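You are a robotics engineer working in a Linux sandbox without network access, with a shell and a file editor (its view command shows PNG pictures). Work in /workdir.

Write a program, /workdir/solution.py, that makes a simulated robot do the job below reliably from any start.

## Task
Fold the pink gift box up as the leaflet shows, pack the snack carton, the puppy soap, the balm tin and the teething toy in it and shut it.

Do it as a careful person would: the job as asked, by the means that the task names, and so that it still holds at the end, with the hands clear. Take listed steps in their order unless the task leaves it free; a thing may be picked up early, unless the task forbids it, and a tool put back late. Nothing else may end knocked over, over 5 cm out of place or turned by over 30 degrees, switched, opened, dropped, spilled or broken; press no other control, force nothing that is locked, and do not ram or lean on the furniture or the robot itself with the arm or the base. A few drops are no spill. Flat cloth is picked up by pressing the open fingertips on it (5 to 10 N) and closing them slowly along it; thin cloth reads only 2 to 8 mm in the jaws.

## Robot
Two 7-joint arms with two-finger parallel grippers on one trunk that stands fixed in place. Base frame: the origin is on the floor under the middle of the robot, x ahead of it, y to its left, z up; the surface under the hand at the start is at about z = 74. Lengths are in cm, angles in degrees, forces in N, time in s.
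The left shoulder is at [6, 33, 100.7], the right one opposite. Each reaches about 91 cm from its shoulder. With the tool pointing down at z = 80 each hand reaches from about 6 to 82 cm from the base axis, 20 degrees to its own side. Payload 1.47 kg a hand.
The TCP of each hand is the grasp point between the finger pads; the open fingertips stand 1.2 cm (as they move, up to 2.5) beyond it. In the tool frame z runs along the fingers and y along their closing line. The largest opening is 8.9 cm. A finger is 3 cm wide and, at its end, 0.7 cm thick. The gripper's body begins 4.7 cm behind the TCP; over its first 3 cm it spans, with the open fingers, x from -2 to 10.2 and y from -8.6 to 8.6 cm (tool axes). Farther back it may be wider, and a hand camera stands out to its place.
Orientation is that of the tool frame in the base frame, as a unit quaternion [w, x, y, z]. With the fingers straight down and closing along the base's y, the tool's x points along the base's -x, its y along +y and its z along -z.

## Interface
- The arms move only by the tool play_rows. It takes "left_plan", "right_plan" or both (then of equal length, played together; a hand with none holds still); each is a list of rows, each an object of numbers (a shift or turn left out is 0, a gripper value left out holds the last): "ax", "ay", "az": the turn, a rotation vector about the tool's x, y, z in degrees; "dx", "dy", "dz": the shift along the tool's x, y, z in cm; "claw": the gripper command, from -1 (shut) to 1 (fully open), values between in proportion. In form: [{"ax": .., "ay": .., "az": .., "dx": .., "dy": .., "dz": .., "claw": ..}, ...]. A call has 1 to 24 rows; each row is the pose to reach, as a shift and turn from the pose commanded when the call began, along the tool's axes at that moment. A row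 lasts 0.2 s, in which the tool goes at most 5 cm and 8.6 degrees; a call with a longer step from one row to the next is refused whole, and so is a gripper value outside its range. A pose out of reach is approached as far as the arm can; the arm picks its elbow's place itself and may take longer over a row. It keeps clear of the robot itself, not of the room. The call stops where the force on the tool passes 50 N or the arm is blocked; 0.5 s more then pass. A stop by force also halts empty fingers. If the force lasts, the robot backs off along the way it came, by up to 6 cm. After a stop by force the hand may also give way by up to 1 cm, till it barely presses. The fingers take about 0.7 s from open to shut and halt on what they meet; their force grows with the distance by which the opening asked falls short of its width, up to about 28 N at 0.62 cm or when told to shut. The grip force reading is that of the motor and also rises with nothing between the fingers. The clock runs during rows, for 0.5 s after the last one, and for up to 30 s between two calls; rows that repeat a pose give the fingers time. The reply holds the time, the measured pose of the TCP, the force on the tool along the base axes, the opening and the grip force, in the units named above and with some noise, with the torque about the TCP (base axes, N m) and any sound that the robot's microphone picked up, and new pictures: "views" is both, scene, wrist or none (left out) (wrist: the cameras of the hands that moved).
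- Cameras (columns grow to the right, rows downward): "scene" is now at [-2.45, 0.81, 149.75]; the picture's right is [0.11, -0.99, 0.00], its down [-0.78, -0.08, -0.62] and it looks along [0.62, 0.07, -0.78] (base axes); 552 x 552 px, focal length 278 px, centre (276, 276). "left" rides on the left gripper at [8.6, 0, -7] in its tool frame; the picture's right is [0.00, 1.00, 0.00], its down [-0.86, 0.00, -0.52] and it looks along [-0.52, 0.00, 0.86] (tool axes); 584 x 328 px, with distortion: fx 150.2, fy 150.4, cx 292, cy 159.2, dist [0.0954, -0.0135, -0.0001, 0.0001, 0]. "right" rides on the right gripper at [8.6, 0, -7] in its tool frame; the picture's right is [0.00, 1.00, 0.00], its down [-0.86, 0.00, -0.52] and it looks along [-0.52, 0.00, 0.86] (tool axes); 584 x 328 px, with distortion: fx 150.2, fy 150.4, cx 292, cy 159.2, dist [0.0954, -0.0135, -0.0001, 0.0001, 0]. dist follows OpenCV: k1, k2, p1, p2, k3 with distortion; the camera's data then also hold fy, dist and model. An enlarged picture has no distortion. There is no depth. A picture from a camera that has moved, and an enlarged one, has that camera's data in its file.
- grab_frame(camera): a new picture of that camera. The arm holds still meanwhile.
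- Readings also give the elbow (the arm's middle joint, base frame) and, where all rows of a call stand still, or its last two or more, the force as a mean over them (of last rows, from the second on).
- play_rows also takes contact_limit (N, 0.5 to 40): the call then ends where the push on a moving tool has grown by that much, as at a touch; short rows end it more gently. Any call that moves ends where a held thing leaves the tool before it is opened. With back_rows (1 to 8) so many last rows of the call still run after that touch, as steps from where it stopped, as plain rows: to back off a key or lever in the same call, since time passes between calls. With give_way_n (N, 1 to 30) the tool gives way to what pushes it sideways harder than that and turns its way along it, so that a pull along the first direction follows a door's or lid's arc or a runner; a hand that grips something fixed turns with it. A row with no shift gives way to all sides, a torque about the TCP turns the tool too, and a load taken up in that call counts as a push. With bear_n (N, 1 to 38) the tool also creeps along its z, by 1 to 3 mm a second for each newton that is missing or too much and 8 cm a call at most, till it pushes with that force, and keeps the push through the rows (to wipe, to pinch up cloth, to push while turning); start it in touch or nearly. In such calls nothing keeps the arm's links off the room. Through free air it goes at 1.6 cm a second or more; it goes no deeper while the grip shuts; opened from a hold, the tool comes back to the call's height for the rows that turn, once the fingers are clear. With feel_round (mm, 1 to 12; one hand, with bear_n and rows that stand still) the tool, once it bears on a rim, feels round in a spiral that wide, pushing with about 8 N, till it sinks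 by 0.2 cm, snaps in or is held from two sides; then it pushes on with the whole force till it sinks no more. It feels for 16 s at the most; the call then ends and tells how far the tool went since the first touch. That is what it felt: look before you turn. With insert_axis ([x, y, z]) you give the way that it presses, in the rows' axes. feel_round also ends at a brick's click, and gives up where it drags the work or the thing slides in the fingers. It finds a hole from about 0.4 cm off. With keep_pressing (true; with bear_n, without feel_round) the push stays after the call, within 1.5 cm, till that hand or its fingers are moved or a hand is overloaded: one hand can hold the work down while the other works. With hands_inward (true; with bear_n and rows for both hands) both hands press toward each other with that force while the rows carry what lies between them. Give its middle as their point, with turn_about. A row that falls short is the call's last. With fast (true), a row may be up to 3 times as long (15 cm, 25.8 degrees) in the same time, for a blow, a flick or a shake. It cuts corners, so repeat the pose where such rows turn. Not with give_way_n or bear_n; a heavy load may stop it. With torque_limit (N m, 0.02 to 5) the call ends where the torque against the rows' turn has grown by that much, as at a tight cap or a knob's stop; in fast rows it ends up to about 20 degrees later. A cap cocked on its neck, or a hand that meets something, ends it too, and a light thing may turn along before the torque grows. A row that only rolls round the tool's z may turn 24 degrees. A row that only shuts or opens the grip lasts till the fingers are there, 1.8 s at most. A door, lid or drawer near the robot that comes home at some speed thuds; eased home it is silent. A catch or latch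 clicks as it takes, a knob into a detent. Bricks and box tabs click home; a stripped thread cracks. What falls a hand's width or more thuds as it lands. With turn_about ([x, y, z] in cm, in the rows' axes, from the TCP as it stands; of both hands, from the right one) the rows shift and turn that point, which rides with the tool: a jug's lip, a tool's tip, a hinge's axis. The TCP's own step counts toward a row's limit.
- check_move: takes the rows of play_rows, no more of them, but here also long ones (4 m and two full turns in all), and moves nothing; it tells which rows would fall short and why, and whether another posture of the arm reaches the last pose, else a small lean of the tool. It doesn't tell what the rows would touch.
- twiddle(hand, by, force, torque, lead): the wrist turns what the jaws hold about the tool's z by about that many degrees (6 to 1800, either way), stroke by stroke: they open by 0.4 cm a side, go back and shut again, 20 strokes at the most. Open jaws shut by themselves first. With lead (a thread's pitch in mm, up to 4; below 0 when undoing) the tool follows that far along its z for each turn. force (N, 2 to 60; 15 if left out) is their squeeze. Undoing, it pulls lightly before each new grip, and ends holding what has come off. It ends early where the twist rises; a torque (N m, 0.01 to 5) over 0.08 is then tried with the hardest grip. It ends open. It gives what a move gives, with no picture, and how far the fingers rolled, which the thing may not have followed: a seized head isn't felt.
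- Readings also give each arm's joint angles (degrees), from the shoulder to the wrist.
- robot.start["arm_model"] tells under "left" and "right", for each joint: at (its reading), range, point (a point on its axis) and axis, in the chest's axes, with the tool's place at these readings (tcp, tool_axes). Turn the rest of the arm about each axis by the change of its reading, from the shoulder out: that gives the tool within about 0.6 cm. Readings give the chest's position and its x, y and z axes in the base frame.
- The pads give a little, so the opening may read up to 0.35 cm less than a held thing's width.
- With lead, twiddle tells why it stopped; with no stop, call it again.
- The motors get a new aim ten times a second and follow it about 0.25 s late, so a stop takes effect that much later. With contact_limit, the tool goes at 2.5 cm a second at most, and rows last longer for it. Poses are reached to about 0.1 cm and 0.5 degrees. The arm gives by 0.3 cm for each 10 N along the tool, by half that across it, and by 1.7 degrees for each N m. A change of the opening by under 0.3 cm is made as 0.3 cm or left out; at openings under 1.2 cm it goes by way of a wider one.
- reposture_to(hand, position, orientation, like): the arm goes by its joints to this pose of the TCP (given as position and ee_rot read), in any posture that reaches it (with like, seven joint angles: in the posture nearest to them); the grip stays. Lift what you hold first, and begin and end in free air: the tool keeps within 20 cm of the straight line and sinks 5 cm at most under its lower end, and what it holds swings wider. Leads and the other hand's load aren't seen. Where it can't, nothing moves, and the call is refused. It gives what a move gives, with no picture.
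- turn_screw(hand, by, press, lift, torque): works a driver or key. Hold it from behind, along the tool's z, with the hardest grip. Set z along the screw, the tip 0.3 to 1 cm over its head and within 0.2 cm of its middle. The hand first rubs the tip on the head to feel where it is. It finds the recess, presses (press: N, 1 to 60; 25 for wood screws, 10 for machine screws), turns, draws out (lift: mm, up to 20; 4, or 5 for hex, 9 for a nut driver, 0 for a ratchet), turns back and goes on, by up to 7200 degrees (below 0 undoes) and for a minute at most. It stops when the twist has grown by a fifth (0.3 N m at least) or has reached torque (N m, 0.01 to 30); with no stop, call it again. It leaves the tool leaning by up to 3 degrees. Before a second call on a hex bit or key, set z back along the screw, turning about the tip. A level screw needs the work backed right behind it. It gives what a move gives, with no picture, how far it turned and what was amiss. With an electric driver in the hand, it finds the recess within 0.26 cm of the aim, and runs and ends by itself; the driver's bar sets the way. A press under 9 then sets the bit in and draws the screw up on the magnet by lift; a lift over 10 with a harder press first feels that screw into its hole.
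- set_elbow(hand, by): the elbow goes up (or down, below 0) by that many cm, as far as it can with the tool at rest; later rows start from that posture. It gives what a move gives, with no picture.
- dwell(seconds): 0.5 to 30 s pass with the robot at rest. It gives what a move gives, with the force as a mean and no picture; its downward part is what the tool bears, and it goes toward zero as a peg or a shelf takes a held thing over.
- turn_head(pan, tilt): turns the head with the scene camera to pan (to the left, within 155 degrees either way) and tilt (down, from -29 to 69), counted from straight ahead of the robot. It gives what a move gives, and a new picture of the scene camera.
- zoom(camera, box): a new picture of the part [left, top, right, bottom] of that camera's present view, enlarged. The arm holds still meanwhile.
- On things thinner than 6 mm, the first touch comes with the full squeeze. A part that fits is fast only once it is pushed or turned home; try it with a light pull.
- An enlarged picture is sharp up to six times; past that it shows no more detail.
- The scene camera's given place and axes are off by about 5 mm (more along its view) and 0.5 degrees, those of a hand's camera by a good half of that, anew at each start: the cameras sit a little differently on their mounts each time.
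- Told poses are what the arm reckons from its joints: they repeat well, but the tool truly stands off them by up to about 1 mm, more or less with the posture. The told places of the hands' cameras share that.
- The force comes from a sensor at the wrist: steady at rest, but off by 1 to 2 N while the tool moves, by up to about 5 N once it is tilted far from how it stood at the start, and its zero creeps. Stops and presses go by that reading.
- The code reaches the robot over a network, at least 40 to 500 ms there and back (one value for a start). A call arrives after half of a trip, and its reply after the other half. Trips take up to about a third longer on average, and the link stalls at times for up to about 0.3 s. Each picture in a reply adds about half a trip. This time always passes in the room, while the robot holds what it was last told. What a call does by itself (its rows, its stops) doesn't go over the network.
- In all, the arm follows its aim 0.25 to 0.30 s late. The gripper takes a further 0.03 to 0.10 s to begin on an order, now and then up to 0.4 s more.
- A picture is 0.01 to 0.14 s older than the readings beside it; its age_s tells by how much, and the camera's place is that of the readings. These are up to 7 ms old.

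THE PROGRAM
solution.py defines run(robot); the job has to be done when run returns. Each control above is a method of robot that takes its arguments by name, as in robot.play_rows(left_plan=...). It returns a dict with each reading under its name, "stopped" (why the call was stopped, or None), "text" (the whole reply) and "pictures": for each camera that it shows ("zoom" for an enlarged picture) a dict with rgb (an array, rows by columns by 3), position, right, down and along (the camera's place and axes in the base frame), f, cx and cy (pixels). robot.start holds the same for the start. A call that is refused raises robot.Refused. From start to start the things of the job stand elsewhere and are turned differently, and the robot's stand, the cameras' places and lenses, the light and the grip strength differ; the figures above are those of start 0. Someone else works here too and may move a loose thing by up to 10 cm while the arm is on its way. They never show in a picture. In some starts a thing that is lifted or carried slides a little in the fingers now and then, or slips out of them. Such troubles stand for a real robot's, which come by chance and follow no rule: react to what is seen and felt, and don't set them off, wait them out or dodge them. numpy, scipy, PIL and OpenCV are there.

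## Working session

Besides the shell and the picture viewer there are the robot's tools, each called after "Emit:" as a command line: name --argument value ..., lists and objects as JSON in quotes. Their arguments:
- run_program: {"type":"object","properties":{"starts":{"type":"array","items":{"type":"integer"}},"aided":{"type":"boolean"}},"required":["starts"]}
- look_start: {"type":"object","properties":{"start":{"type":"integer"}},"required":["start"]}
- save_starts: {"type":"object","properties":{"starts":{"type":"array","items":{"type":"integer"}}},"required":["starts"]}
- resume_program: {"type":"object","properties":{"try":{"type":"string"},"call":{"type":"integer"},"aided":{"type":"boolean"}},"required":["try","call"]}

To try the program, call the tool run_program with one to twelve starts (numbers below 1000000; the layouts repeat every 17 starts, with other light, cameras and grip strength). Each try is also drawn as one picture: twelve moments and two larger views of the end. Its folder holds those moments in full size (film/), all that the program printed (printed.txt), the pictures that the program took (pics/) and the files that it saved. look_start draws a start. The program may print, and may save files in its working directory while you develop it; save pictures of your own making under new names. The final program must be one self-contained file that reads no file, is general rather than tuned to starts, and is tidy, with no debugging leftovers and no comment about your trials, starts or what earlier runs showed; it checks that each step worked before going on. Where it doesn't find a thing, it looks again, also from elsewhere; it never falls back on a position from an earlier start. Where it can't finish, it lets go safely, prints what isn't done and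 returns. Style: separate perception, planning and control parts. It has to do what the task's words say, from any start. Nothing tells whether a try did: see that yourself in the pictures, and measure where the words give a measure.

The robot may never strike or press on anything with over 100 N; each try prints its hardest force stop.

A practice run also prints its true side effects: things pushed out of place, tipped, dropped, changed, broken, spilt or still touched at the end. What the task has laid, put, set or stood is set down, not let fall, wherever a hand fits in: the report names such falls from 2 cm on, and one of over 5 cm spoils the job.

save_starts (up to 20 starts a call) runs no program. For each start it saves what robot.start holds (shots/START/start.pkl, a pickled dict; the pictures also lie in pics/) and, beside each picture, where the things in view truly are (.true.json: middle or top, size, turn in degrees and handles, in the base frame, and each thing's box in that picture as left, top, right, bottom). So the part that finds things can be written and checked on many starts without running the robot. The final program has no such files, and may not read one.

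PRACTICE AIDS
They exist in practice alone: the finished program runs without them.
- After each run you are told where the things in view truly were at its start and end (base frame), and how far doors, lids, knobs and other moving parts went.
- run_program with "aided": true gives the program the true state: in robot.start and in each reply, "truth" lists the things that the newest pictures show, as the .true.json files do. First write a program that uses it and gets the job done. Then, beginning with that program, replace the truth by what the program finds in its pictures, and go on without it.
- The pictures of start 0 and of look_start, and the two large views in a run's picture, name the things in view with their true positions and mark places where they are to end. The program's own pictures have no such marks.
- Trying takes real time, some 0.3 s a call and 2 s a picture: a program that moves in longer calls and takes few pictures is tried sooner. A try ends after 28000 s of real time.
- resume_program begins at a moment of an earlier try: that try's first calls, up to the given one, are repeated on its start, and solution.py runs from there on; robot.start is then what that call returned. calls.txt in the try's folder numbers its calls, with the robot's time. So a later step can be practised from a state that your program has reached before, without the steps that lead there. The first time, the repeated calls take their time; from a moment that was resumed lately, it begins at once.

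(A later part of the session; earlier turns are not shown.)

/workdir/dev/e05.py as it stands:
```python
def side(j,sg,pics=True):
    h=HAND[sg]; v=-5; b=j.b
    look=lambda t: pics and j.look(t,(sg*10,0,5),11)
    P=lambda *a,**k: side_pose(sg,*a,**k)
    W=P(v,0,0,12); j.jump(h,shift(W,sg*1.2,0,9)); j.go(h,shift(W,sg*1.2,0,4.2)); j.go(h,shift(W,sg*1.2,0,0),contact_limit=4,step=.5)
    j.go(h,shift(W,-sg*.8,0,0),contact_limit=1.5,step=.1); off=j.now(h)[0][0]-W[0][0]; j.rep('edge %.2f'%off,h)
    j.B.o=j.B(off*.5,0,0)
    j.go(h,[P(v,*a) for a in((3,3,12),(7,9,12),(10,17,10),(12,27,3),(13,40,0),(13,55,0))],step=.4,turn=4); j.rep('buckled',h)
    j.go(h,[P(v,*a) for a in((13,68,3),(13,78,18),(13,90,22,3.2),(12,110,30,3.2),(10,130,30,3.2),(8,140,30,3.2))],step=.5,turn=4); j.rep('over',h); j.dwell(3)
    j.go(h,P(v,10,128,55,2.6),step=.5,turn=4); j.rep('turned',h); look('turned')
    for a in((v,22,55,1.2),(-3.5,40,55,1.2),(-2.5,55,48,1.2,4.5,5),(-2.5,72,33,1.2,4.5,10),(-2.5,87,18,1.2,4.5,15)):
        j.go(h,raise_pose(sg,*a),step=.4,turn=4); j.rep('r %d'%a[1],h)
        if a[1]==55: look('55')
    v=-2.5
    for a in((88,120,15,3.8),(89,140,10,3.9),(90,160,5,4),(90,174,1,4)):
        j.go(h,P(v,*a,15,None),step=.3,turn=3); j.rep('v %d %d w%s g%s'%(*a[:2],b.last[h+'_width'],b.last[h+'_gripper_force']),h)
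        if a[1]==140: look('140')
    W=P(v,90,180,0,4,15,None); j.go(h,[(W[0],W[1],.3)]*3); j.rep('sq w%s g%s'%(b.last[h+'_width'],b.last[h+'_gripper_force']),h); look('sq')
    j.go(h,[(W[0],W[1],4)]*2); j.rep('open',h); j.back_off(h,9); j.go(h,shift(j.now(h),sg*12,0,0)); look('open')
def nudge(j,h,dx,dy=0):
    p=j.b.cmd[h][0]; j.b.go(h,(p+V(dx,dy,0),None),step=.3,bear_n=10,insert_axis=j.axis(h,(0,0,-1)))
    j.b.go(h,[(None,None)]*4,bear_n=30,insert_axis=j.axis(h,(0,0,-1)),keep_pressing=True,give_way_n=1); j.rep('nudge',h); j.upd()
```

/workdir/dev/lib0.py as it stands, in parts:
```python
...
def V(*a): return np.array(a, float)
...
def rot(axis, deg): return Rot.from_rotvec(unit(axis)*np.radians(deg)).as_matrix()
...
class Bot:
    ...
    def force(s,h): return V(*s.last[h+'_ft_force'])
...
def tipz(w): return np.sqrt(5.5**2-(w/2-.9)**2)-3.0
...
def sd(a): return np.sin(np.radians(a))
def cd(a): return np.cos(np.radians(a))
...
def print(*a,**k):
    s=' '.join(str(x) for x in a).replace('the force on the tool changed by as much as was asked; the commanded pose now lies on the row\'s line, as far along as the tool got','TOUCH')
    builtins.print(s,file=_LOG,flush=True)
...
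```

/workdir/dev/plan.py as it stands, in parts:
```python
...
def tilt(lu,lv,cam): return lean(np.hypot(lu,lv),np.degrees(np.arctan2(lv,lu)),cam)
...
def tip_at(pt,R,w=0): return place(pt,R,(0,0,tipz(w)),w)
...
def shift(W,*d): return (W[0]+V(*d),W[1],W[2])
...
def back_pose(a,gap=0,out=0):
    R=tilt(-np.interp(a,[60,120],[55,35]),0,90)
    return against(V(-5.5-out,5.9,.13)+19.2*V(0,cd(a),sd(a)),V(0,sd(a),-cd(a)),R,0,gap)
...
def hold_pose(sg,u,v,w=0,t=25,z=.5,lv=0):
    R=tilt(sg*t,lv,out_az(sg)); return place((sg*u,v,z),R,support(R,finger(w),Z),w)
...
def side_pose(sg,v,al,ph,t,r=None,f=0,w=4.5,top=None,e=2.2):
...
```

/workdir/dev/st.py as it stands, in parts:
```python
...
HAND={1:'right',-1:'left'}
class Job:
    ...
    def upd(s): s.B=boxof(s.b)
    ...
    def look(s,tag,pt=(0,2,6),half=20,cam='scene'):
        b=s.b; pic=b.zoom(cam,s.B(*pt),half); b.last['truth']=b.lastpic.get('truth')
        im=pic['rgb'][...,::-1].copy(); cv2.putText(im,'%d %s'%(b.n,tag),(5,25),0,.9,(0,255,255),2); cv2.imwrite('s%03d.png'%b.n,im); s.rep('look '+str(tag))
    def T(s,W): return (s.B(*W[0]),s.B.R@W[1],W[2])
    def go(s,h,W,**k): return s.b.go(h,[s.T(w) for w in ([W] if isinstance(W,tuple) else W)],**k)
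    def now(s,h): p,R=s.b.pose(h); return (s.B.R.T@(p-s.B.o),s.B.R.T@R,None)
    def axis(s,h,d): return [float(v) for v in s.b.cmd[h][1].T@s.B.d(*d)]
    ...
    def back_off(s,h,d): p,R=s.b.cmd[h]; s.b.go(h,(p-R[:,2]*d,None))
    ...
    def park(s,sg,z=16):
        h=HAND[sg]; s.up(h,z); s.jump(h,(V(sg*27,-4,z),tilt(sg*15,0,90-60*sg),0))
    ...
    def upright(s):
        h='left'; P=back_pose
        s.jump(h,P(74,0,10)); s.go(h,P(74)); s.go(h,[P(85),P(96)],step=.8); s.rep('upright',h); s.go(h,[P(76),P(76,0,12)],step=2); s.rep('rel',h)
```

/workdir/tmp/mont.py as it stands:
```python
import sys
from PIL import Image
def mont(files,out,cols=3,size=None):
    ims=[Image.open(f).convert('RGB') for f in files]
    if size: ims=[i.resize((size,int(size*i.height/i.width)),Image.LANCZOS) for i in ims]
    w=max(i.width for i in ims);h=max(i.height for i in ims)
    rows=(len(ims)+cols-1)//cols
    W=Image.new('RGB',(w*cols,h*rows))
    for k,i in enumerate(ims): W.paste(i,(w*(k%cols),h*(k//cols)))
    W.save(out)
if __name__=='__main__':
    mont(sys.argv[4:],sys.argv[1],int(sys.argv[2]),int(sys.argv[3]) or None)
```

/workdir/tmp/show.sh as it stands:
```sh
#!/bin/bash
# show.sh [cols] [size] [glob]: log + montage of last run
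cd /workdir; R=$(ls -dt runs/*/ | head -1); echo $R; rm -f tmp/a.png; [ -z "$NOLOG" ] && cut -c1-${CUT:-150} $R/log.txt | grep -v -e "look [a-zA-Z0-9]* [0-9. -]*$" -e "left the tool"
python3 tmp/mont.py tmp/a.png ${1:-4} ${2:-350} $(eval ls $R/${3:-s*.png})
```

Emit:
resume_program --try "028_start5" --call 147 --aided true

```text
start 5: the program ran to its end; ended at 361 s after 13 calls; force stops 1, the hardest at 74 N; side effects: none; picture: runs/029_start5/film.png
truly, at the start (base frame, cm): pink gift box middle [55.5, 22.3, 74.1], turned -88.0 degrees; snack carton middle [59.9, -24.0, 75.8], turned -159.0 degrees; pink gift box inside top [55.9, 22.3, 74.3], turned -88.0 degrees; puppy soap middle [65.9, -29.1, 75.7], turned -152.0 degrees; balm tin middle [60.9, -16.2, 75.7], turned -156.0 degrees; teething toy middle [54.9, -11.8, 75.7], turned -151.0 degrees; pink gift box right front ear middle [47.3, 10.8, 74.1], turned to -0.0 degrees (shut 90.0, open 0.0); pink gift box front wall middle [46.7, 21.9, 74.1], turned to 0.0 degrees (shut 90.0, open 0.0); pink gift box right outer wall middle [56.0, 10.6, 74.1], turned to -0.0 degrees (shut 90.0, open 0.0); pink gift box right wall top middle [56.1, 7.3, 74.1], turned to 0.0 degrees (shut 90.0, open 0.0); pink gift box right inner wall middle [56.3, 4.2, 74.1], turned to 0.0 degrees (shut 90.0, open 0.0); gift goods board middle [60.1, -20.7, 74.6], turned -156.0 degrees; pink gift box left front ear middle [46.4, 33.0, 74.1], turned to -0.0 degrees (shut 90.0, open 0.0); pink gift box right back ear middle [64.6, 11.6, 74.1], turned to 0.0 degrees (shut 90.0, open 0.0); pink gift box back wall middle [64.3, 22.7, 74.1], turned to -0.0 degrees (shut 90.0, open 0.0); pink gift box left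 outer wall middle [55.0, 34.0, 74.1], turned to -0.0 degrees (shut 90.0, open 0.0)
truly, at the end (base frame, cm): pink gift box middle [43.1, 20.2, 74.1], turned -82.0 degrees; pink gift box inside top [43.5, 20.2, 74.3], turned -82.0 degrees; pink gift box right front ear middle [40.9, 11.4, 77.0], turned to 92.0 degrees (shut 90.0, open 0.0); pink gift box front wall middle [37.1, 19.3, 77.0], turned to 87.7 degrees (shut 90.0, open 0.0); pink gift box right back ear middle [47.7, 12.2, 77.1], turned to 88.2 degrees (shut 90.0, open 0.0); pink gift box back wall middle [49.2, 21.0, 77.1], turned to 85.7 degrees (shut 90.0, open 0.0); pink gift box right outer wall middle [44.7, 8.5, 74.2], turned to 0.3 degrees (shut 90.0, open 0.0); pink gift box left wall top middle [41.4, 32.5, 78.8], turned to 73.3 degrees (shut 90.0, open 0.0); pink gift box left inner wall middle [41.8, 29.6, 80.0], turned to 38.5 degrees (shut 90.0, open 0.0); pink gift box left outer wall middle [41.6, 30.8, 76.4], turned to 49.3 degrees (shut 90.0, open 0.0); pink gift box right wall top middle [45.2, 5.3, 74.2], turned to -0.2 degrees (shut 90.0, open 0.0); pink gift box lid middle [49.8, 21.1, 85.7], turned to -0.2 degrees (shut 90.0, open 0.0); pink gift box left front ear middle [38.6, 28.1, 77.0], turned to 89.2 degrees (shut 90.0, open 0.0); pink gift box right lid wing middle [51.2, 11.4, 85.8], turned to -1.1 degrees (shut 90.0, open 0.0); pink gift box left back ear middle [45.4, 29.1, 77.1], turned to 88.4 degrees (shut 90.0, open 0.0); pink gift box left lid wing middle [48.5, 30.8, 85.8], turned to 0.0 degrees (shut 90.0, open 0.0)
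truly, parts that move: pink gift box right front ear turns from 90 (shut) to 0 (open) degrees: -0 at the start, -0 to 92.1 on the way, 92 at the end; pink gift box front wall turns from 90 (shut) to 0 (open) degrees: 0 at the start, 0 to 87.7 on the way, 87.7 at the end; pink gift box right outer wall turns from 90 (shut) to 0 (open) degrees: -0 at the start, -0 to 0.4 on the way, 0.3 at the end; pink gift box right wall top turns from 90 (shut) to 0 (open) degrees: 0 at the start, -0.2 to 0 on the way, -0.2 at the end; pink gift box right inner wall turns from 90 (shut) to 0 (open) degrees: 0 at the start, 0 to 0.2 on the way, 0.2 at the end; pink gift box left front ear turns from 90 (shut) to 0 (open) degrees: -0 at the start, -0 to 92 on the way, 89.2 at the end; pink gift box right back ear turns from 90 (shut) to 0 (open) degrees: 0 at the start, 0 to 88.3 on the way, 88.2 at the end; pink gift box back wall turns from 90 (shut) to 0 (open) degrees: -0 at the start, -0 to 90.4 on the way, 85.7 at the end
```

```bash
cd /workdir && tmp/show.sh 2 500
```

```text
runs/029_start5/
[1] v 152 98 w2.64 g6.3 [-9.2  4.4  2.4] [ 5.2 -3.7 30.7] 42.2 20.0 -89  fearL=90 topL=99 innerL=55 outerL=90 bearR=88 fearR=92 bearL=90 back=90 front
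[2] v 160 88 w2.45 g6.9 [-4.3  3.   2.1] [ 4.4 -3.3 29.9] 42.2 20.0 -89  innerL=58
[3] v 166 75 w2.36 g11.4 [0.2 5.3 0.3] [ 4.  -3.4 29.7] 42.2 20.0 -89  fearL=90 innerL=61
[4] v 173 65 w2.28 g14.9 [7.  2.8 2.3] [ 3.8 -3.1 29.3] 42.2 20.0 -89  topL=98 innerL=62 outerL=89
[5] v 180 60 w2.28 g26.3 [ 8.4 -1.3 14. ] [ 1.7 -2.3 27.8] 42.2 20.1 -90 
[6] v 183 60 w2.24 g26.5 [12.7 -1.9 15.8] [ 2.1 -2.2 29.2] 42.2 20.1 -90  topL=97 innerL=64
[7] v 182 90 w2.24 g25.9 [ 4.4 -7.  27.9] [ 1.8 -1.9 28.8] 42.2 20.1 -90 
[10] free [-13.9   2.9   4. ] [ 3.9 -3.4 30.4] 42.1 20.1 -89  topL=90 innerL=72 outerL=90
  [11] stopped in row 3 (right hand): the force on the tool passed its limit at 74 N (the readings are from after the stop); the commanded pose is now
[13] look open 43.1 20.2 -82  back=86 topL=73 innerL=38 outerL=49 lid=-0 bearL=88
```

View /workdir/tmp/a.png

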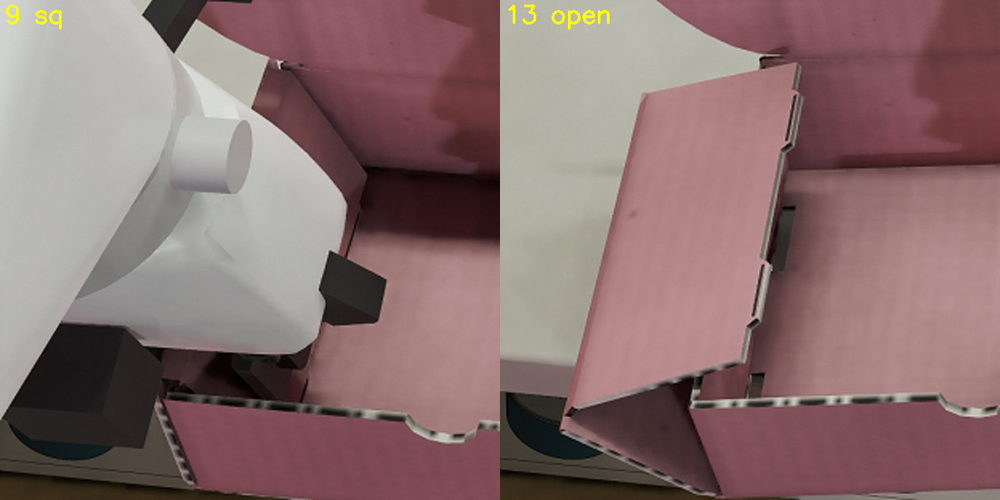

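```bash
cd /workdir && cat > dev/e10.py <<'EOF'
def run(robot):
    j=Job(robot); sg=-1; h='left'; b=j.b; v=-2.5; j.rep()
    P=lambda *a,**k: side_pose(sg,*a,**k)
    rep=lambda t: j.rep('%s w%s g%s'%(t,b.last[h+'_width'],b.last[h+'_gripper_force']),'both')
    W=P(v,90,156,0,4.6,15,2.9,98)
    j.go(h,[P(v,90,146,4,4.4,15,3.3,99),W],step=.2,turn=2); rep('156')
    for du,dz in((.4,.4),(.8,.8),(1.2,1.1),(1.6,1.3),(2.0,1.4),(2.3,1.4),(2.3,.9)):
        j.go(h,shift(W,sg*du,0,dz),step=.15); rep(du)
    j.look('sq',(sg*8,0,3),8)
    j.go(h,shift(W,sg*1,0,1),step=.2); rep('free'); j.back_off(h,9); j.go(h,shift(j.now(h),sg*12,0,0)); j.look('open',(sg*8,0,3),8)
EOF
./m e10
```

```text
(no output)
```

Emit:
resume_program --try "028_start5" --call 147 --aided true

```text
start 5: the program ran to its end; ended at 365 s after 15 calls; force stops 1, the hardest at 50 N; side effects: gift box is still touched; picture: runs/030_start5/film.png
truly, at the start (base frame, cm): pink gift box middle [55.5, 22.3, 74.1], turned -88.0 degrees; snack carton middle [59.9, -24.0, 75.8], turned -159.0 degrees; pink gift box inside top [55.9, 22.3, 74.3], turned -88.0 degrees; puppy soap middle [65.9, -29.1, 75.7], turned -152.0 degrees; balm tin middle [60.9, -16.2, 75.7], turned -156.0 degrees; teething toy middle [54.9, -11.8, 75.7], turned -151.0 degrees; pink gift box right front ear middle [47.3, 10.8, 74.1], turned to -0.0 degrees (shut 90.0, open 0.0); pink gift box front wall middle [46.7, 21.9, 74.1], turned to 0.0 degrees (shut 90.0, open 0.0); pink gift box right outer wall middle [56.0, 10.6, 74.1], turned to -0.0 degrees (shut 90.0, open 0.0); pink gift box right wall top middle [56.1, 7.3, 74.1], turned to 0.0 degrees (shut 90.0, open 0.0); pink gift box right inner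 wall middle [56.3, 4.2, 74.1], turned to 0.0 degrees (shut 90.0, open 0.0); gift goods board middle [60.1, -20.7, 74.6], turned -156.0 degrees; pink gift box left front ear middle [46.4, 33.0, 74.1], turned to -0.0 degrees (shut 90.0, open 0.0); pink gift box right back ear middle [64.6, 11.6, 74.1], turned to 0.0 degrees (shut 90.0, open 0.0); pink gift box back wall middle [64.3, 22.7, 74.1], turned to -0.0 degrees (shut 90.0, open 0.0); pink gift box left outer wall middle [55.0, 34.0, 74.1], turned to -0.0 degrees (shut 90.0, open 0.0)
truly, at the end (base frame, cm): pink gift box middle [42.4, 21.1, 74.1], turned -90.0 degrees; pink gift box inside top [42.8, 21.1, 74.3], turned -90.0 degrees; pink gift box right back ear middle [45.6, 12.5, 76.9], turned to 88.2 degrees (shut 90.0, open 0.0); pink gift box right front ear middle [38.9, 12.8, 77.0], turned to 91.9 degrees (shut 90.0, open 0.0); pink gift box right outer wall middle [42.3, 9.4, 74.2], turned to 0.8 degrees (shut 90.0, open 0.0); pink gift box back wall middle [48.3, 21.1, 77.1], turned to 89.5 degrees (shut 90.0, open 0.0); pink gift box front wall middle [36.4, 21.2, 77.0], turned to 87.7 degrees (shut 90.0, open 0.0); pink gift box right wall top middle [42.3, 6.1, 74.2], turned to -0.2 degrees (shut 90.0, open 0.0); pink gift box lid middle [48.3, 21.1, 85.7], turned to 0.4 degrees (shut 90.0, open 0.0); pink gift box right lid wing middle [48.3, 11.3, 85.8], turned to -1.1 degrees (shut 90.0, open 0.0); pink gift box left wall top middle [42.5, 33.4, 79.0], turned to 74.5 degrees (shut 90.0, open 0.0); pink gift box right inner wall middle [42.3, 3.0, 74.3], turned to 0.2 degrees (shut 90.0, open 0.0); pink gift box left inner wall middle [42.4, 30.5, 80.3], turned to 31.8 degrees (shut 90.0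, open 0.0); pink gift box left back ear middle [45.7, 29.7, 76.9], turned to 88.9 degrees (shut 90.0, open 0.0); pink gift box left front ear middle [39.0, 29.7, 77.0], turned to 89.4 degrees (shut 90.0, open 0.0); pink gift box left lid wing middle [48.4, 30.9, 85.8], turned to 0.0 degrees (shut 90.0, open 0.0)
truly, parts that move: pink gift box right front ear turns from 90 (shut) to 0 (open) degrees: -0 at the start, -0 to 92.1 on the way, 91.9 at the end; pink gift box front wall turns from 90 (shut) to 0 (open) degrees: 0 at the start, 0 to 87.7 on the way, 87.7 at the end; pink gift box right outer wall turns from 90 (shut) to 0 (open) degrees: -0 at the start, -0 to 0.8 on the way, 0.8 at the end; pink gift box right wall top turns from 90 (shut) to 0 (open) degrees: 0 at the start, -0.2 to 0 on the way, -0.2 at the end; pink gift box right inner wall turns from 90 (shut) to 0 (open) degrees: 0 at the start, 0 to 0.2 on the way, 0.2 at the end; pink gift box left front ear turns from 90 (shut) to 0 (open) degrees: -0 at the start, -0 to 89.8 on the way, 89.4 at the end; pink gift box right back ear turns from 90 (shut) to 0 (open) degrees: 0 at the start, 0 to 88.3 on the way, 88.2 at the end; pink gift box back wall turns from 90 (shut) to 0 (open) degrees: -0 at the start, -0 to 90.3 on the way, 89.5 at the end
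```

```bash
cd /workdir && tmp/show.sh 2 400
```

```text
runs/030_start5/
[0]  42.3 20.0 -90  topL=100 innerL=43 outerL=90 bearR=88 fearR=92 back=90 front=88 lid=1 wingR=-1 flap=2
[1] 156 w2.96 g3.4 [-4.9  1.6  5.4] [ 3.5 -2.7 29.1] 42.3 20.0 -90  innerL=54
[3] 0.4 w2.87 g1.9 [ 3.2 -1.7  1.2] [ 3.2 -2.8 29.2] 42.3 20.0 -90  innerL=59
[4] 0.8 w2.87 g2.4 [ 4.   0.5 -0.2] [ 2.8 -2.5 28.8] 42.3 20.0 -90  topL=98 outerL=89 innerL=62
  [5] stopped in row 4 (right hand): the force on the tool passed its limit at 50 N (the readings are from after the stop); the commanded pose is now 
[5] 1.2 w2.81 g0.6 [0.6 0.1 1.7] [0.5 0.1 1.9] 42.2 20.7 -92  innerL=54
[6] 1.6 w2.84 g0.1 [1.  0.3 0.7] [-0.9 -0.1  1. ] 42.2 21.3 -92  innerL=51
[7] 2.0 w2.81 g0.4 [ 0.9 -0.   0.9] [-0.8  0.5  0.5] 42.3 21.7 -93 
[8] 2.3 w2.81 g0.4 [1.  0.4 0.8] [-0.8  0.3  0.6] 42.4 21.9 -93 
[9] 2.3 w2.84 g0.2 [0.8 0.4 1.8] [-0.3  0.   0.9] 42.4 21.9 -93  innerL=54
[11] look sq 42.4 21.9 -93  fearL=89
[12] free w2.92 g2.5 [-2.6 -0.8  0. ] [1.  0.9 1.7] 42.6 21.1 -92  innerL=50 outerL=90
[15] look open 42.4 21.1 -90  topL=74 innerL=32 bearL=89
```

View /workdir/tmp/a.png

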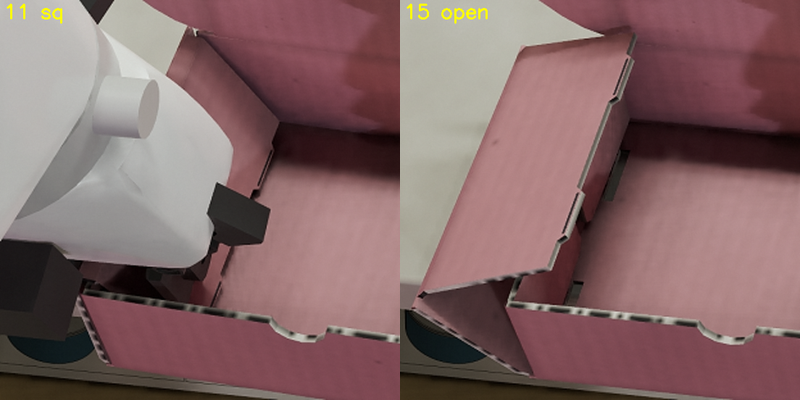

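```bash
cd /workdir && cat > dev/e10.py <<'EOF'
def run(robot):
    j=Job(robot); sg=-1; h='left'; b=j.b; v=-2.5; j.rep()
    P=lambda *a,**k: side_pose(sg,*a,**k)
    def rep(t):
        a=[b.T['left '+n]['now'] for n in('outer wall','wall top','inner wall')]; c=np.cumsum(a)
        print(t,'w',b.last[h+'_width'],'g',b.last[h+'_gripper_force'],j.B.R.T@b.force(h),j.B.R.T@b.force('right'),a,'%.1f tab u %.2f z %.2f'%(c[2]-90,8.83+V(5.82,.66,5.89)@cd(c),.13+V(5.82,.66,5.89)@sd(c)+.13*cd(c[2])),b.last[h+'_wrist_torque'][0])
    j.go(h,[P(v,90,146,2,4.4,15,3.3,99),P(v,90,159,-2,4.8,15,2.6,98)],step=.2,turn=2); rep('159')
    j.b.go(h,[(None,None,0)]*2); rep('shut')
    for dt in (0,4,4,4,4,0,-7,-7,0):
        p,R,_=j.now(h); w=b.last[h+'_width']; O=p+R@V(0,0,tipz(w))+V(sg*w/2,0,0); Q=rot(Y,sg*dt)
        j.go(h,[(O+Q@(p-O),Q@R,None)]*4,turn=1.5,bear_n=5,insert_axis=j.axis(h,(sg,0,0))); rep(dt)
    j.look('sq',(sg*8,0,3),8); j.look('sq',(sg*7,0,2),7,'right')
    j.b.go(h,[(None,None,4.5)]*2); rep('free'); j.back_off(h,9); j.go(h,shift(j.now(h),sg*12,0,0)); j.look('open',(sg*8,0,3),8)
EOF
./m e10
```

```text
(no output)
```

Emit:
resume_program --try "028_start5" --call 147 --aided true

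```text
start 5: the program ran to its end; ended at 371 s after 18 calls; force stops 1, the hardest at 50 N; side effects: gift box is still touched; picture: runs/031_start5/film.png
truly, at the start (base frame, cm): pink gift box middle [55.5, 22.3, 74.1], turned -88.0 degrees; snack carton middle [59.9, -24.0, 75.8], turned -159.0 degrees; pink gift box inside top [55.9, 22.3, 74.3], turned -88.0 degrees; puppy soap middle [65.9, -29.1, 75.7], turned -152.0 degrees; balm tin middle [60.9, -16.2, 75.7], turned -156.0 degrees; teething toy middle [54.9, -11.8, 75.7], turned -151.0 degrees; pink gift box right front ear middle [47.3, 10.8, 74.1], turned to -0.0 degrees (shut 90.0, open 0.0); pink gift box front wall middle [46.7, 21.9, 74.1], turned to 0.0 degrees (shut 90.0, open 0.0); pink gift box right outer wall middle [56.0, 10.6, 74.1], turned to -0.0 degrees (shut 90.0, open 0.0); pink gift box right wall top middle [56.1, 7.3, 74.1], turned to 0.0 degrees (shut 90.0, open 0.0); pink gift box right inner wall middle [56.3, 4.2, 74.1], turned to 0.0 degrees (shut 90.0, open 0.0); gift goods board middle [60.1, -20.7, 74.6], turned -156.0 degrees; pink gift box left front ear middle [46.4, 33.0, 74.1], turned to -0.0 degrees (shut 90.0, open 0.0); pink gift box right back ear middle [64.6, 11.6, 74.1], turned to 0.0 degrees (shut 90.0, open 0.0); pink gift box back wall middle [64.3, 22.7, 74.1], turned to -0.0 degrees (shut 90.0, open 0.0); pink gift box left outer wall middle [55.0, 34.0, 74.1], turned to -0.0 degrees (shut 90.0, open 0.0)
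truly, at the end (base frame, cm): pink gift box middle [42.3, 21.4, 74.1], turned -90.0 degrees; pink gift box inside top [42.7, 21.4, 74.3], turned -90.0 degrees; pink gift box right back ear middle [45.6, 12.8, 76.9], turned to 88.3 degrees (shut 90.0, open 0.0); pink gift box right front ear middle [39.0, 13.0, 77.0], turned to 92.0 degrees (shut 90.0, open 0.0); pink gift box right outer wall middle [42.4, 9.6, 74.2], turned to 0.5 degrees (shut 90.0, open 0.0); pink gift box back wall middle [48.2, 21.4, 77.1], turned to 90.1 degrees (shut 90.0, open 0.0); pink gift box front wall middle [36.3, 21.3, 77.0], turned to 88.0 degrees (shut 90.0, open 0.0); pink gift box right wall top middle [42.4, 6.4, 74.2], turned to -0.2 degrees (shut 90.0, open 0.0); pink gift box right lid wing middle [48.2, 11.6, 85.8], turned to -1.1 degrees (shut 90.0, open 0.0); pink gift box lid middle [48.1, 21.4, 85.7], turned to 1.1 degrees (shut 90.0, open 0.0); pink gift box right inner wall middle [42.4, 3.2, 74.2], turned to 0.2 degrees (shut 90.0, open 0.0); pink gift box left inner wall middle [42.2, 29.5, 77.2], turned to 98.1 degrees (shut 90.0, open 0.0); pink gift box left wall top middle [42.2, 29.9, 80.0], turned to 81.1 degrees (shut 90.0, open 0.0); pink gift box left outer wall middle [42.2, 30.2, 77.1], turned to 89.6 degrees (shut 90.0, open 0.0); pink gift box left front ear middle [38.8, 29.9, 77.0], turned to 89.5 degrees (shut 90.0, open 0.0); pink gift box left lid wing middle [48.0, 31.2, 85.8], turned to 0.0 degrees (shut 90.0, open 0.0)
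truly, parts that move: pink gift box right front ear turns from 90 (shut) to 0 (open) degrees: -0 at the start, -0 to 92.1 on the way, 92 at the end; pink gift box front wall turns from 90 (shut) to 0 (open) degrees: 0 at the start, 0 to 88 on the way, 88 at the end; pink gift box right outer wall turns from 90 (shut) to 0 (open) degrees: -0 at the start, -0 to 0.5 on the way, 0.5 at the end; pink gift box right wall top turns from 90 (shut) to 0 (open) degrees: 0 at the start, -0.2 to 0 on the way, -0.2 at the end; pink gift box right inner wall turns from 90 (shut) to 0 (open) degrees: 0 at the start, 0 to 0.2 on the way, 0.2 at the end; pink gift box left front ear turns from 90 (shut) to 0 (open) degrees: -0 at the start, -0 to 89.6 on the way, 89.5 at the end; pink gift box right back ear turns from 90 (shut) to 0 (open) degrees: 0 at the start, 0 to 88.3 on the way, 88.3 at the end; pink gift box back wall turns from 90 (shut) to 0 (open) degrees: -0 at the start, -0 to 90.3 on the way, 90.1 at the end
```

```bash
cd /workdir && tmp/show.sh 3 450
```

```text
runs/031_start5/
[0]  42.3 20.0 -90  topL=100 innerL=43 outerL=90 bearR=88 fearR=92 back=90 front=88 lid=1 wingR=-1 flap=2
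159 w 2.75 g 6.0 [-8.2  2.3  4.4] [ 3.5 -2.9 29.3] [90.4, 99.5, 58.3] 158.2 tab u 5.95 z 0.32 -0.13
shut w 2.64 g 22.6 [-12.8  -2.8  16.4] [ 3.6 -2.5 29. ] [90.5, 94.7, 64.7] 159.9 tab u 6.10 z 0.31 -0.37
0 w 2.16 g 22.1 [ 5.4  0.9 13.2] [ 3.2 -2.6 28.8] [89.4, 85.1, 79.9] 164.4 tab u 6.65 z 0.30 -0.8
  [4] stopped in row 6 (right hand): the force on the tool passed its limit at 50 N (the readings are from after the stop); the commanded pose is now 
4 w 1.09 g 26.6 [ 0.4 -3.8  7. ] [-0.5  0.9  1.7] [89.8, 69.6, 108.8] 178.2 tab u 8.05 z 0.29 0.24
4 w 1.21 g 27.3 [  2.  -11.4  27.2] [-0.5  1.6  5.4] [89.8, 69.6, 109.1] 178.5 tab u 8.08 z 0.29 0.83
4 w 1.36 g 27.5 [ 3.3  0.4 10.2] [-0.2  1.2  8.6] [89.8, 69.5, 109.2] 178.5 tab u 8.08 z 0.29 1.16
4 w 1.63 g 27.1 [ 1.2 -3.  12. ] [-3.   1.4  8.9] [89.5, 68.5, 106.1] 174.1 tab u 7.66 z 0.32 1.36
0 w 1.63 g 27.1 [ 3.  -1.9 10.5] [-2.7  1.3  9. ] [89.6, 68.6, 106.9] 175.1 tab u 7.75 z 0.32 1.28
-7 w 1.28 g 27.6 [ 4.7 -2.9 11.5] [-4.1  1.   5.5] [89.8, 69.6, 109.0] 178.4 tab u 8.07 z 0.29 0.73
-7 w 0.92 g 23.4 [1.5 0.1 0.5] [-1.9  0.4  2.4] [89.9, 70.8, 109.3] 180.0 tab u 8.22 z 0.28 0.32
0 w 0.95 g 23.4 [ 1.6 -0.2  0.3] [-1.8  0.8  2.1] [89.9, 70.7, 109.3] 179.9 tab u 8.21 z 0.28 0.35
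[13] look sq 42.2 21.4 -89  fearL=90 innerL=109 topL=71
[14] look sq 42.2 21.4 -89  bearL=90
  [15] heard: click, click
free w 4.52 g 0.0 [-0.3 -0.3  0.5] [-0.8  0.2  2.3] [89.6, 81.1, 98.1] 178.8 tab u 8.10 z 0.17 -0.06
[18] look open 42.3 21.4 -90  innerL=98 topL=81
```

View /workdir/tmp/a.png

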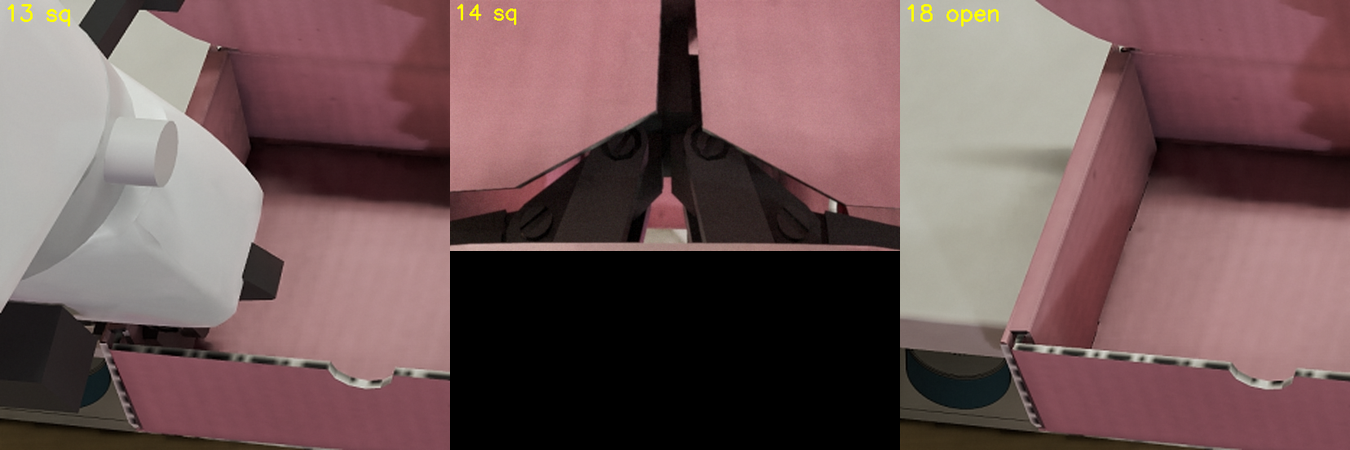

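```bash
cd /workdir
python3 - <<'EOF'
s=open('/workdir/dev/e05.py').read()
a=s.index("    v=-2.5\n"); b=s.index("def nudge")
s=s[:a]+"""    v=-2.5
    j.go(h,[P(v,*a) for a in((88,120,15,3.8,15,None),(89,140,8,4.0,15,None),(90,148,2,4.4,15,3.2,99),(90,159,-2,4.8,15,2.6,98))],step=.3,turn=3); j.rep('159','both')
    o=HAND[-sg]
    if sg<0: b.go(o,[(None,None)]*4,bear_n=6,insert_axis=j.axis(o,(0,0,-1)),keep_pressing=True,give_way_n=1)
    b.go(h,[(None,None,0)]*2); t=-2
    for dt in (0,4,3,-5,0):
        p,R,_=j.now(h); w=b.last[h+'_width']; O=p+R@V(0,0,tipz(w))+V(sg*w/2,0,0)
        if w<1.3: dt=-t
        Q=rot(Y,sg*dt); t+=dt
        j.go(h,[(O+Q@(p-O),Q@R,None)]*4,turn=1.5,bear_n=4,insert_axis=j.axis(h,(sg,0,0))); j.rep('roll %d w%s'%(t,b.last[h+'_width']),'both')
    b.go(h,[(None,None,3)]*2); j.rep('open',h); j.upd(); j.back_off(h,6)
    W=hold_pose(sg,8.5,-1.5,0,0,6.6); W=tip_at((sg*8.5,-1.5,7),tilt(0,-15,90)); j.go(h,[shift(W,0,0,1),W]); b.go(h,[(None,None)]*5,bear_n=25,insert_axis=j.axis(h,(0,0,-1))); j.rep('seat',h); j.back_off(h,2); j.rep('seated',h); j.upd()
def pinch(j,sg):
    h=HAND[sg]; R=tilt(0,-15,90); W=tip_at((sg*8.5,-2,3.2),R,3)
    j.go(h,[shift(W,0,-1,5),W]); j.b.go(h,[(None,None,0)]*2); j.rep('pinch %s'%j.b.last[h+'_width'],h); j.upd()
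"""+s[b:]
s=s.replace("j.B.o=j.B(off*.5,0,0)","j.B.o=j.B(off*.5,0,0); assert abs(off)<.7")
open('/workdir/dev/e05.py','w').write(s)
EOF
cat > dev/e11.py <<'EOF'
def run(robot):
    j=Job(robot); j.rep(); j.back_off('right',9); j.park(1); j.upd(); pinch(j,-1)
    side(j,1); j.park(1); j.look('both')
    p,R=j.b.cmd['left']; j.b.go('left',(p+V(7,-3,0),None),step=1); j.rep('moved','left'); j.upd(); j.look('moved')
EOF
./m e11; tail -1 runs/031_start5/calls.txt
```

```text
165 371.0 s zoom
```

Emit:
resume_program --try "031_start5" --call 165 --aided true

```text
start 5: the program ran to its end; ended at 440 s after 42 calls; force stops 1, the hardest at 50 N; side effects: gift box left side is still touched; gift box left inner is still touched; picture: runs/032_start5/film.png
truly, at the start (base frame, cm): pink gift box middle [55.5, 22.3, 74.1], turned -88.0 degrees; snack carton middle [59.9, -24.0, 75.8], turned -159.0 degrees; pink gift box inside top [55.9, 22.3, 74.3], turned -88.0 degrees; puppy soap middle [65.9, -29.1, 75.7], turned -152.0 degrees; balm tin middle [60.9, -16.2, 75.7], turned -156.0 degrees; teething toy middle [54.9, -11.8, 75.7], turned -151.0 degrees; pink gift box right front ear middle [47.3, 10.8, 74.1], turned to -0.0 degrees (shut 90.0, open 0.0); pink gift box front wall middle [46.7, 21.9, 74.1], turned to 0.0 degrees (shut 90.0, open 0.0); pink gift box right outer wall middle [56.0, 10.6, 74.1], turned to -0.0 degrees (shut 90.0, open 0.0); pink gift box right wall top middle [56.1, 7.3, 74.1], turned to 0.0 degrees (shut 90.0, open 0.0); pink gift box right inner wall middle [56.3, 4.2, 74.1], turned to 0.0 degrees (shut 90.0, open 0.0); gift goods board middle [60.1, -20.7, 74.6], turned -156.0 degrees; pink gift box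 left front ear middle [46.4, 33.0, 74.1], turned to -0.0 degrees (shut 90.0, open 0.0); pink gift box right back ear middle [64.6, 11.6, 74.1], turned to 0.0 degrees (shut 90.0, open 0.0); pink gift box back wall middle [64.3, 22.7, 74.1], turned to -0.0 degrees (shut 90.0, open 0.0); pink gift box left outer wall middle [55.0, 34.0, 74.1], turned to -0.0 degrees (shut 90.0, open 0.0)
truly, at the end (base frame, cm): pink gift box middle [49.2, 18.3, 74.2], turned -90.0 degrees; pink gift box inside top [49.6, 18.3, 74.4], turned -90.0 degrees; pink gift box left wall top middle [49.2, 26.8, 80.1], turned to 82.4 degrees (shut 90.0, open 0.0); pink gift box left front ear middle [45.9, 26.8, 77.0], turned to 89.5 degrees (shut 90.0, open 0.0); pink gift box left inner wall middle [49.2, 26.5, 77.3], turned to 98.1 degrees (shut 90.0, open 0.0); pink gift box left outer wall middle [49.2, 27.2, 77.2], turned to 89.6 degrees (shut 90.0, open 0.0); pink gift box left back ear middle [52.5, 26.8, 77.0], turned to 89.5 degrees (shut 90.0, open 0.0); pink gift box front wall middle [43.3, 18.3, 77.1], turned to 89.4 degrees (shut 90.0, open 0.0); pink gift box left lid wing middle [55.0, 28.1, 85.9], turned to 0.0 degrees (shut 90.0, open 0.0); pink gift box back wall middle [55.1, 18.3, 77.1], turned to 90.1 degrees (shut 90.0, open 0.0); pink gift box lid middle [55.0, 18.3, 85.8], turned to 0.5 degrees (shut 90.0, open 0.0); pink gift box right inner wall middle [49.2, 10.1, 77.1], turned to 86.4 degrees (shut 90.0, open 0.0); pink gift box right wall top middle [49.2, 9.8, 80.0], turned to 93.9 degrees (shut 90.0, open 0.0); pink gift box right front ear middle [45.9, 9.8, 77.0], turned to 89.5 degrees (shut 90.0, open 0.0); pink gift box right outer wall middle [49.2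, 9.5, 77.1], turned to 89.6 degrees (shut 90.0, open 0.0); pink gift box right back ear middle [52.5, 9.8, 76.9], turned to 89.5 degrees (shut 90.0, open 0.0)
truly, parts that move: pink gift box right front ear turns from 90 (shut) to 0 (open) degrees: -0 at the start, -0 to 92.1 on the way, 89.5 at the end; pink gift box front wall turns from 90 (shut) to 0 (open) degrees: 0 at the start, 0 to 89.4 on the way, 89.4 at the end; pink gift box right outer wall turns from 90 (shut) to 0 (open) degrees: -0 at the start, -0 to 90.5 on the way, 89.6 at the end; pink gift box right wall top turns from 90 (shut) to 0 (open) degrees: 0 at the start, -0.2 to 126.4 on the way, 93.9 at the end; pink gift box right inner wall turns from 90 (shut) to 0 (open) degrees: 0 at the start, 0 to 109.8 on the way, 86.4 at the end; pink gift box left front ear turns from 90 (shut) to 0 (open) degrees: -0 at the start, -0 to 89.6 on the way, 89.5 at the end; pink gift box right back ear turns from 90 (shut) to 0 (open) degrees: 0 at the start, 0 to 90.1 on the way, 89.5 at the end; pink gift box back wall turns from 90 (shut) to 0 (open) degrees: -0 at the start, -0 to 90.3 on the way, 90.1 at the end
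```

```bash
cd /workdir && tmp/show.sh 4 350
```

```text
runs/032_start5/
[0]  42.3 21.4 -90  bearR=88 fearR=92 back=90 front=88 wingR=-1 lid=1 innerL=98 topL=81 outerL=90 fearL=90
[6] pinch 0.95 [-0.2  0.1  0.4] 42.2 21.3 -90  topL=82 flap=1
  [11] stopped in row 13 (right hand): TOUCH
[11] edge 0.11 [ 0.8  0.4 -1. ] 42.2 21.3 -90 
[13] buckled [ 2.5 -0.1 -0.1] 42.2 21.4 -90  innerR=14 topR=38 outerR=15
[14] over [1.6 0.4 0.1] 42.2 21.4 -90  topR=125 innerR=10 outerR=6
[16] turned [ 0.8  1.1 -0.2] 42.2 21.4 -90  topR=122 innerR=6 outerR=3
[19] r 22 [ 2.8  0.5 -1.3] 42.2 21.4 -90  topR=116 outerR=17
[20] r 40 [ 1.3 -0.7 -2.2] 42.4 21.3 -89 t1 topR=105 innerR=4 outerR=35
[21] r 55 [ 1.3 -0.7 -1.6] 42.4 21.4 -89 t1 topR=97 innerR=3 outerR=53
[22] look 55 42.4 21.4 -89 t1
[23] r 72 [ 0.9 -0.  -1.2] 42.3 21.3 -90 t1 topR=95 outerR=72
[24] r 87 [ 1.5  0.1 -0.8] 42.3 21.4 -90  topR=92 outerR=90 bearR=90
[25] 159 [-2.5  0.3  0.3] [ 1.2 -0.5  3.8] 42.2 21.4 -90  fearR=91 innerR=58 topR=100
[27] roll -2 w1.96 [ 2.7 -0.4  0.2] [-3.7  0.2  1.3] 42.3 21.2 -90  innerR=84 topR=82
[28] roll 2 w1.09 [ 2.6 -0.3  1.4] [-3.2  0.7  1.5] 42.2 21.2 -90  fearR=90 innerR=109 topR=70
[29] roll 0 w0.92 [3.4 0.1 1.3] [-4.5 -0.8  1.1] 42.2 21.2 -90  innerR=110
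[30] roll 0 w0.92 [3.4 0.3 1.1] [-2.9 -1.3  1.9] 42.2 21.2 -90 
[31] roll 0 w0.95 [3.5 0.2 1.3] [-2.9 -1.3  1.7] 42.2 21.2 -90 
  [32] heard: click, click
[32] open [ 0.1 -0.  -0.8] 42.2 21.3 -90  innerR=97 topR=82 front=89
[35] seat [ 6.7 -6.4 25.4] 42.2 21.4 -90  topR=94 outerR=90 innerR=86
  [36] right short by 1.5
[36] seated [ 0.1  0.1 -0.8] 42.2 21.3 -90  outerR=90
[41] moved [-0.3 -0.4  0.4] 49.2 18.3 -90 
```

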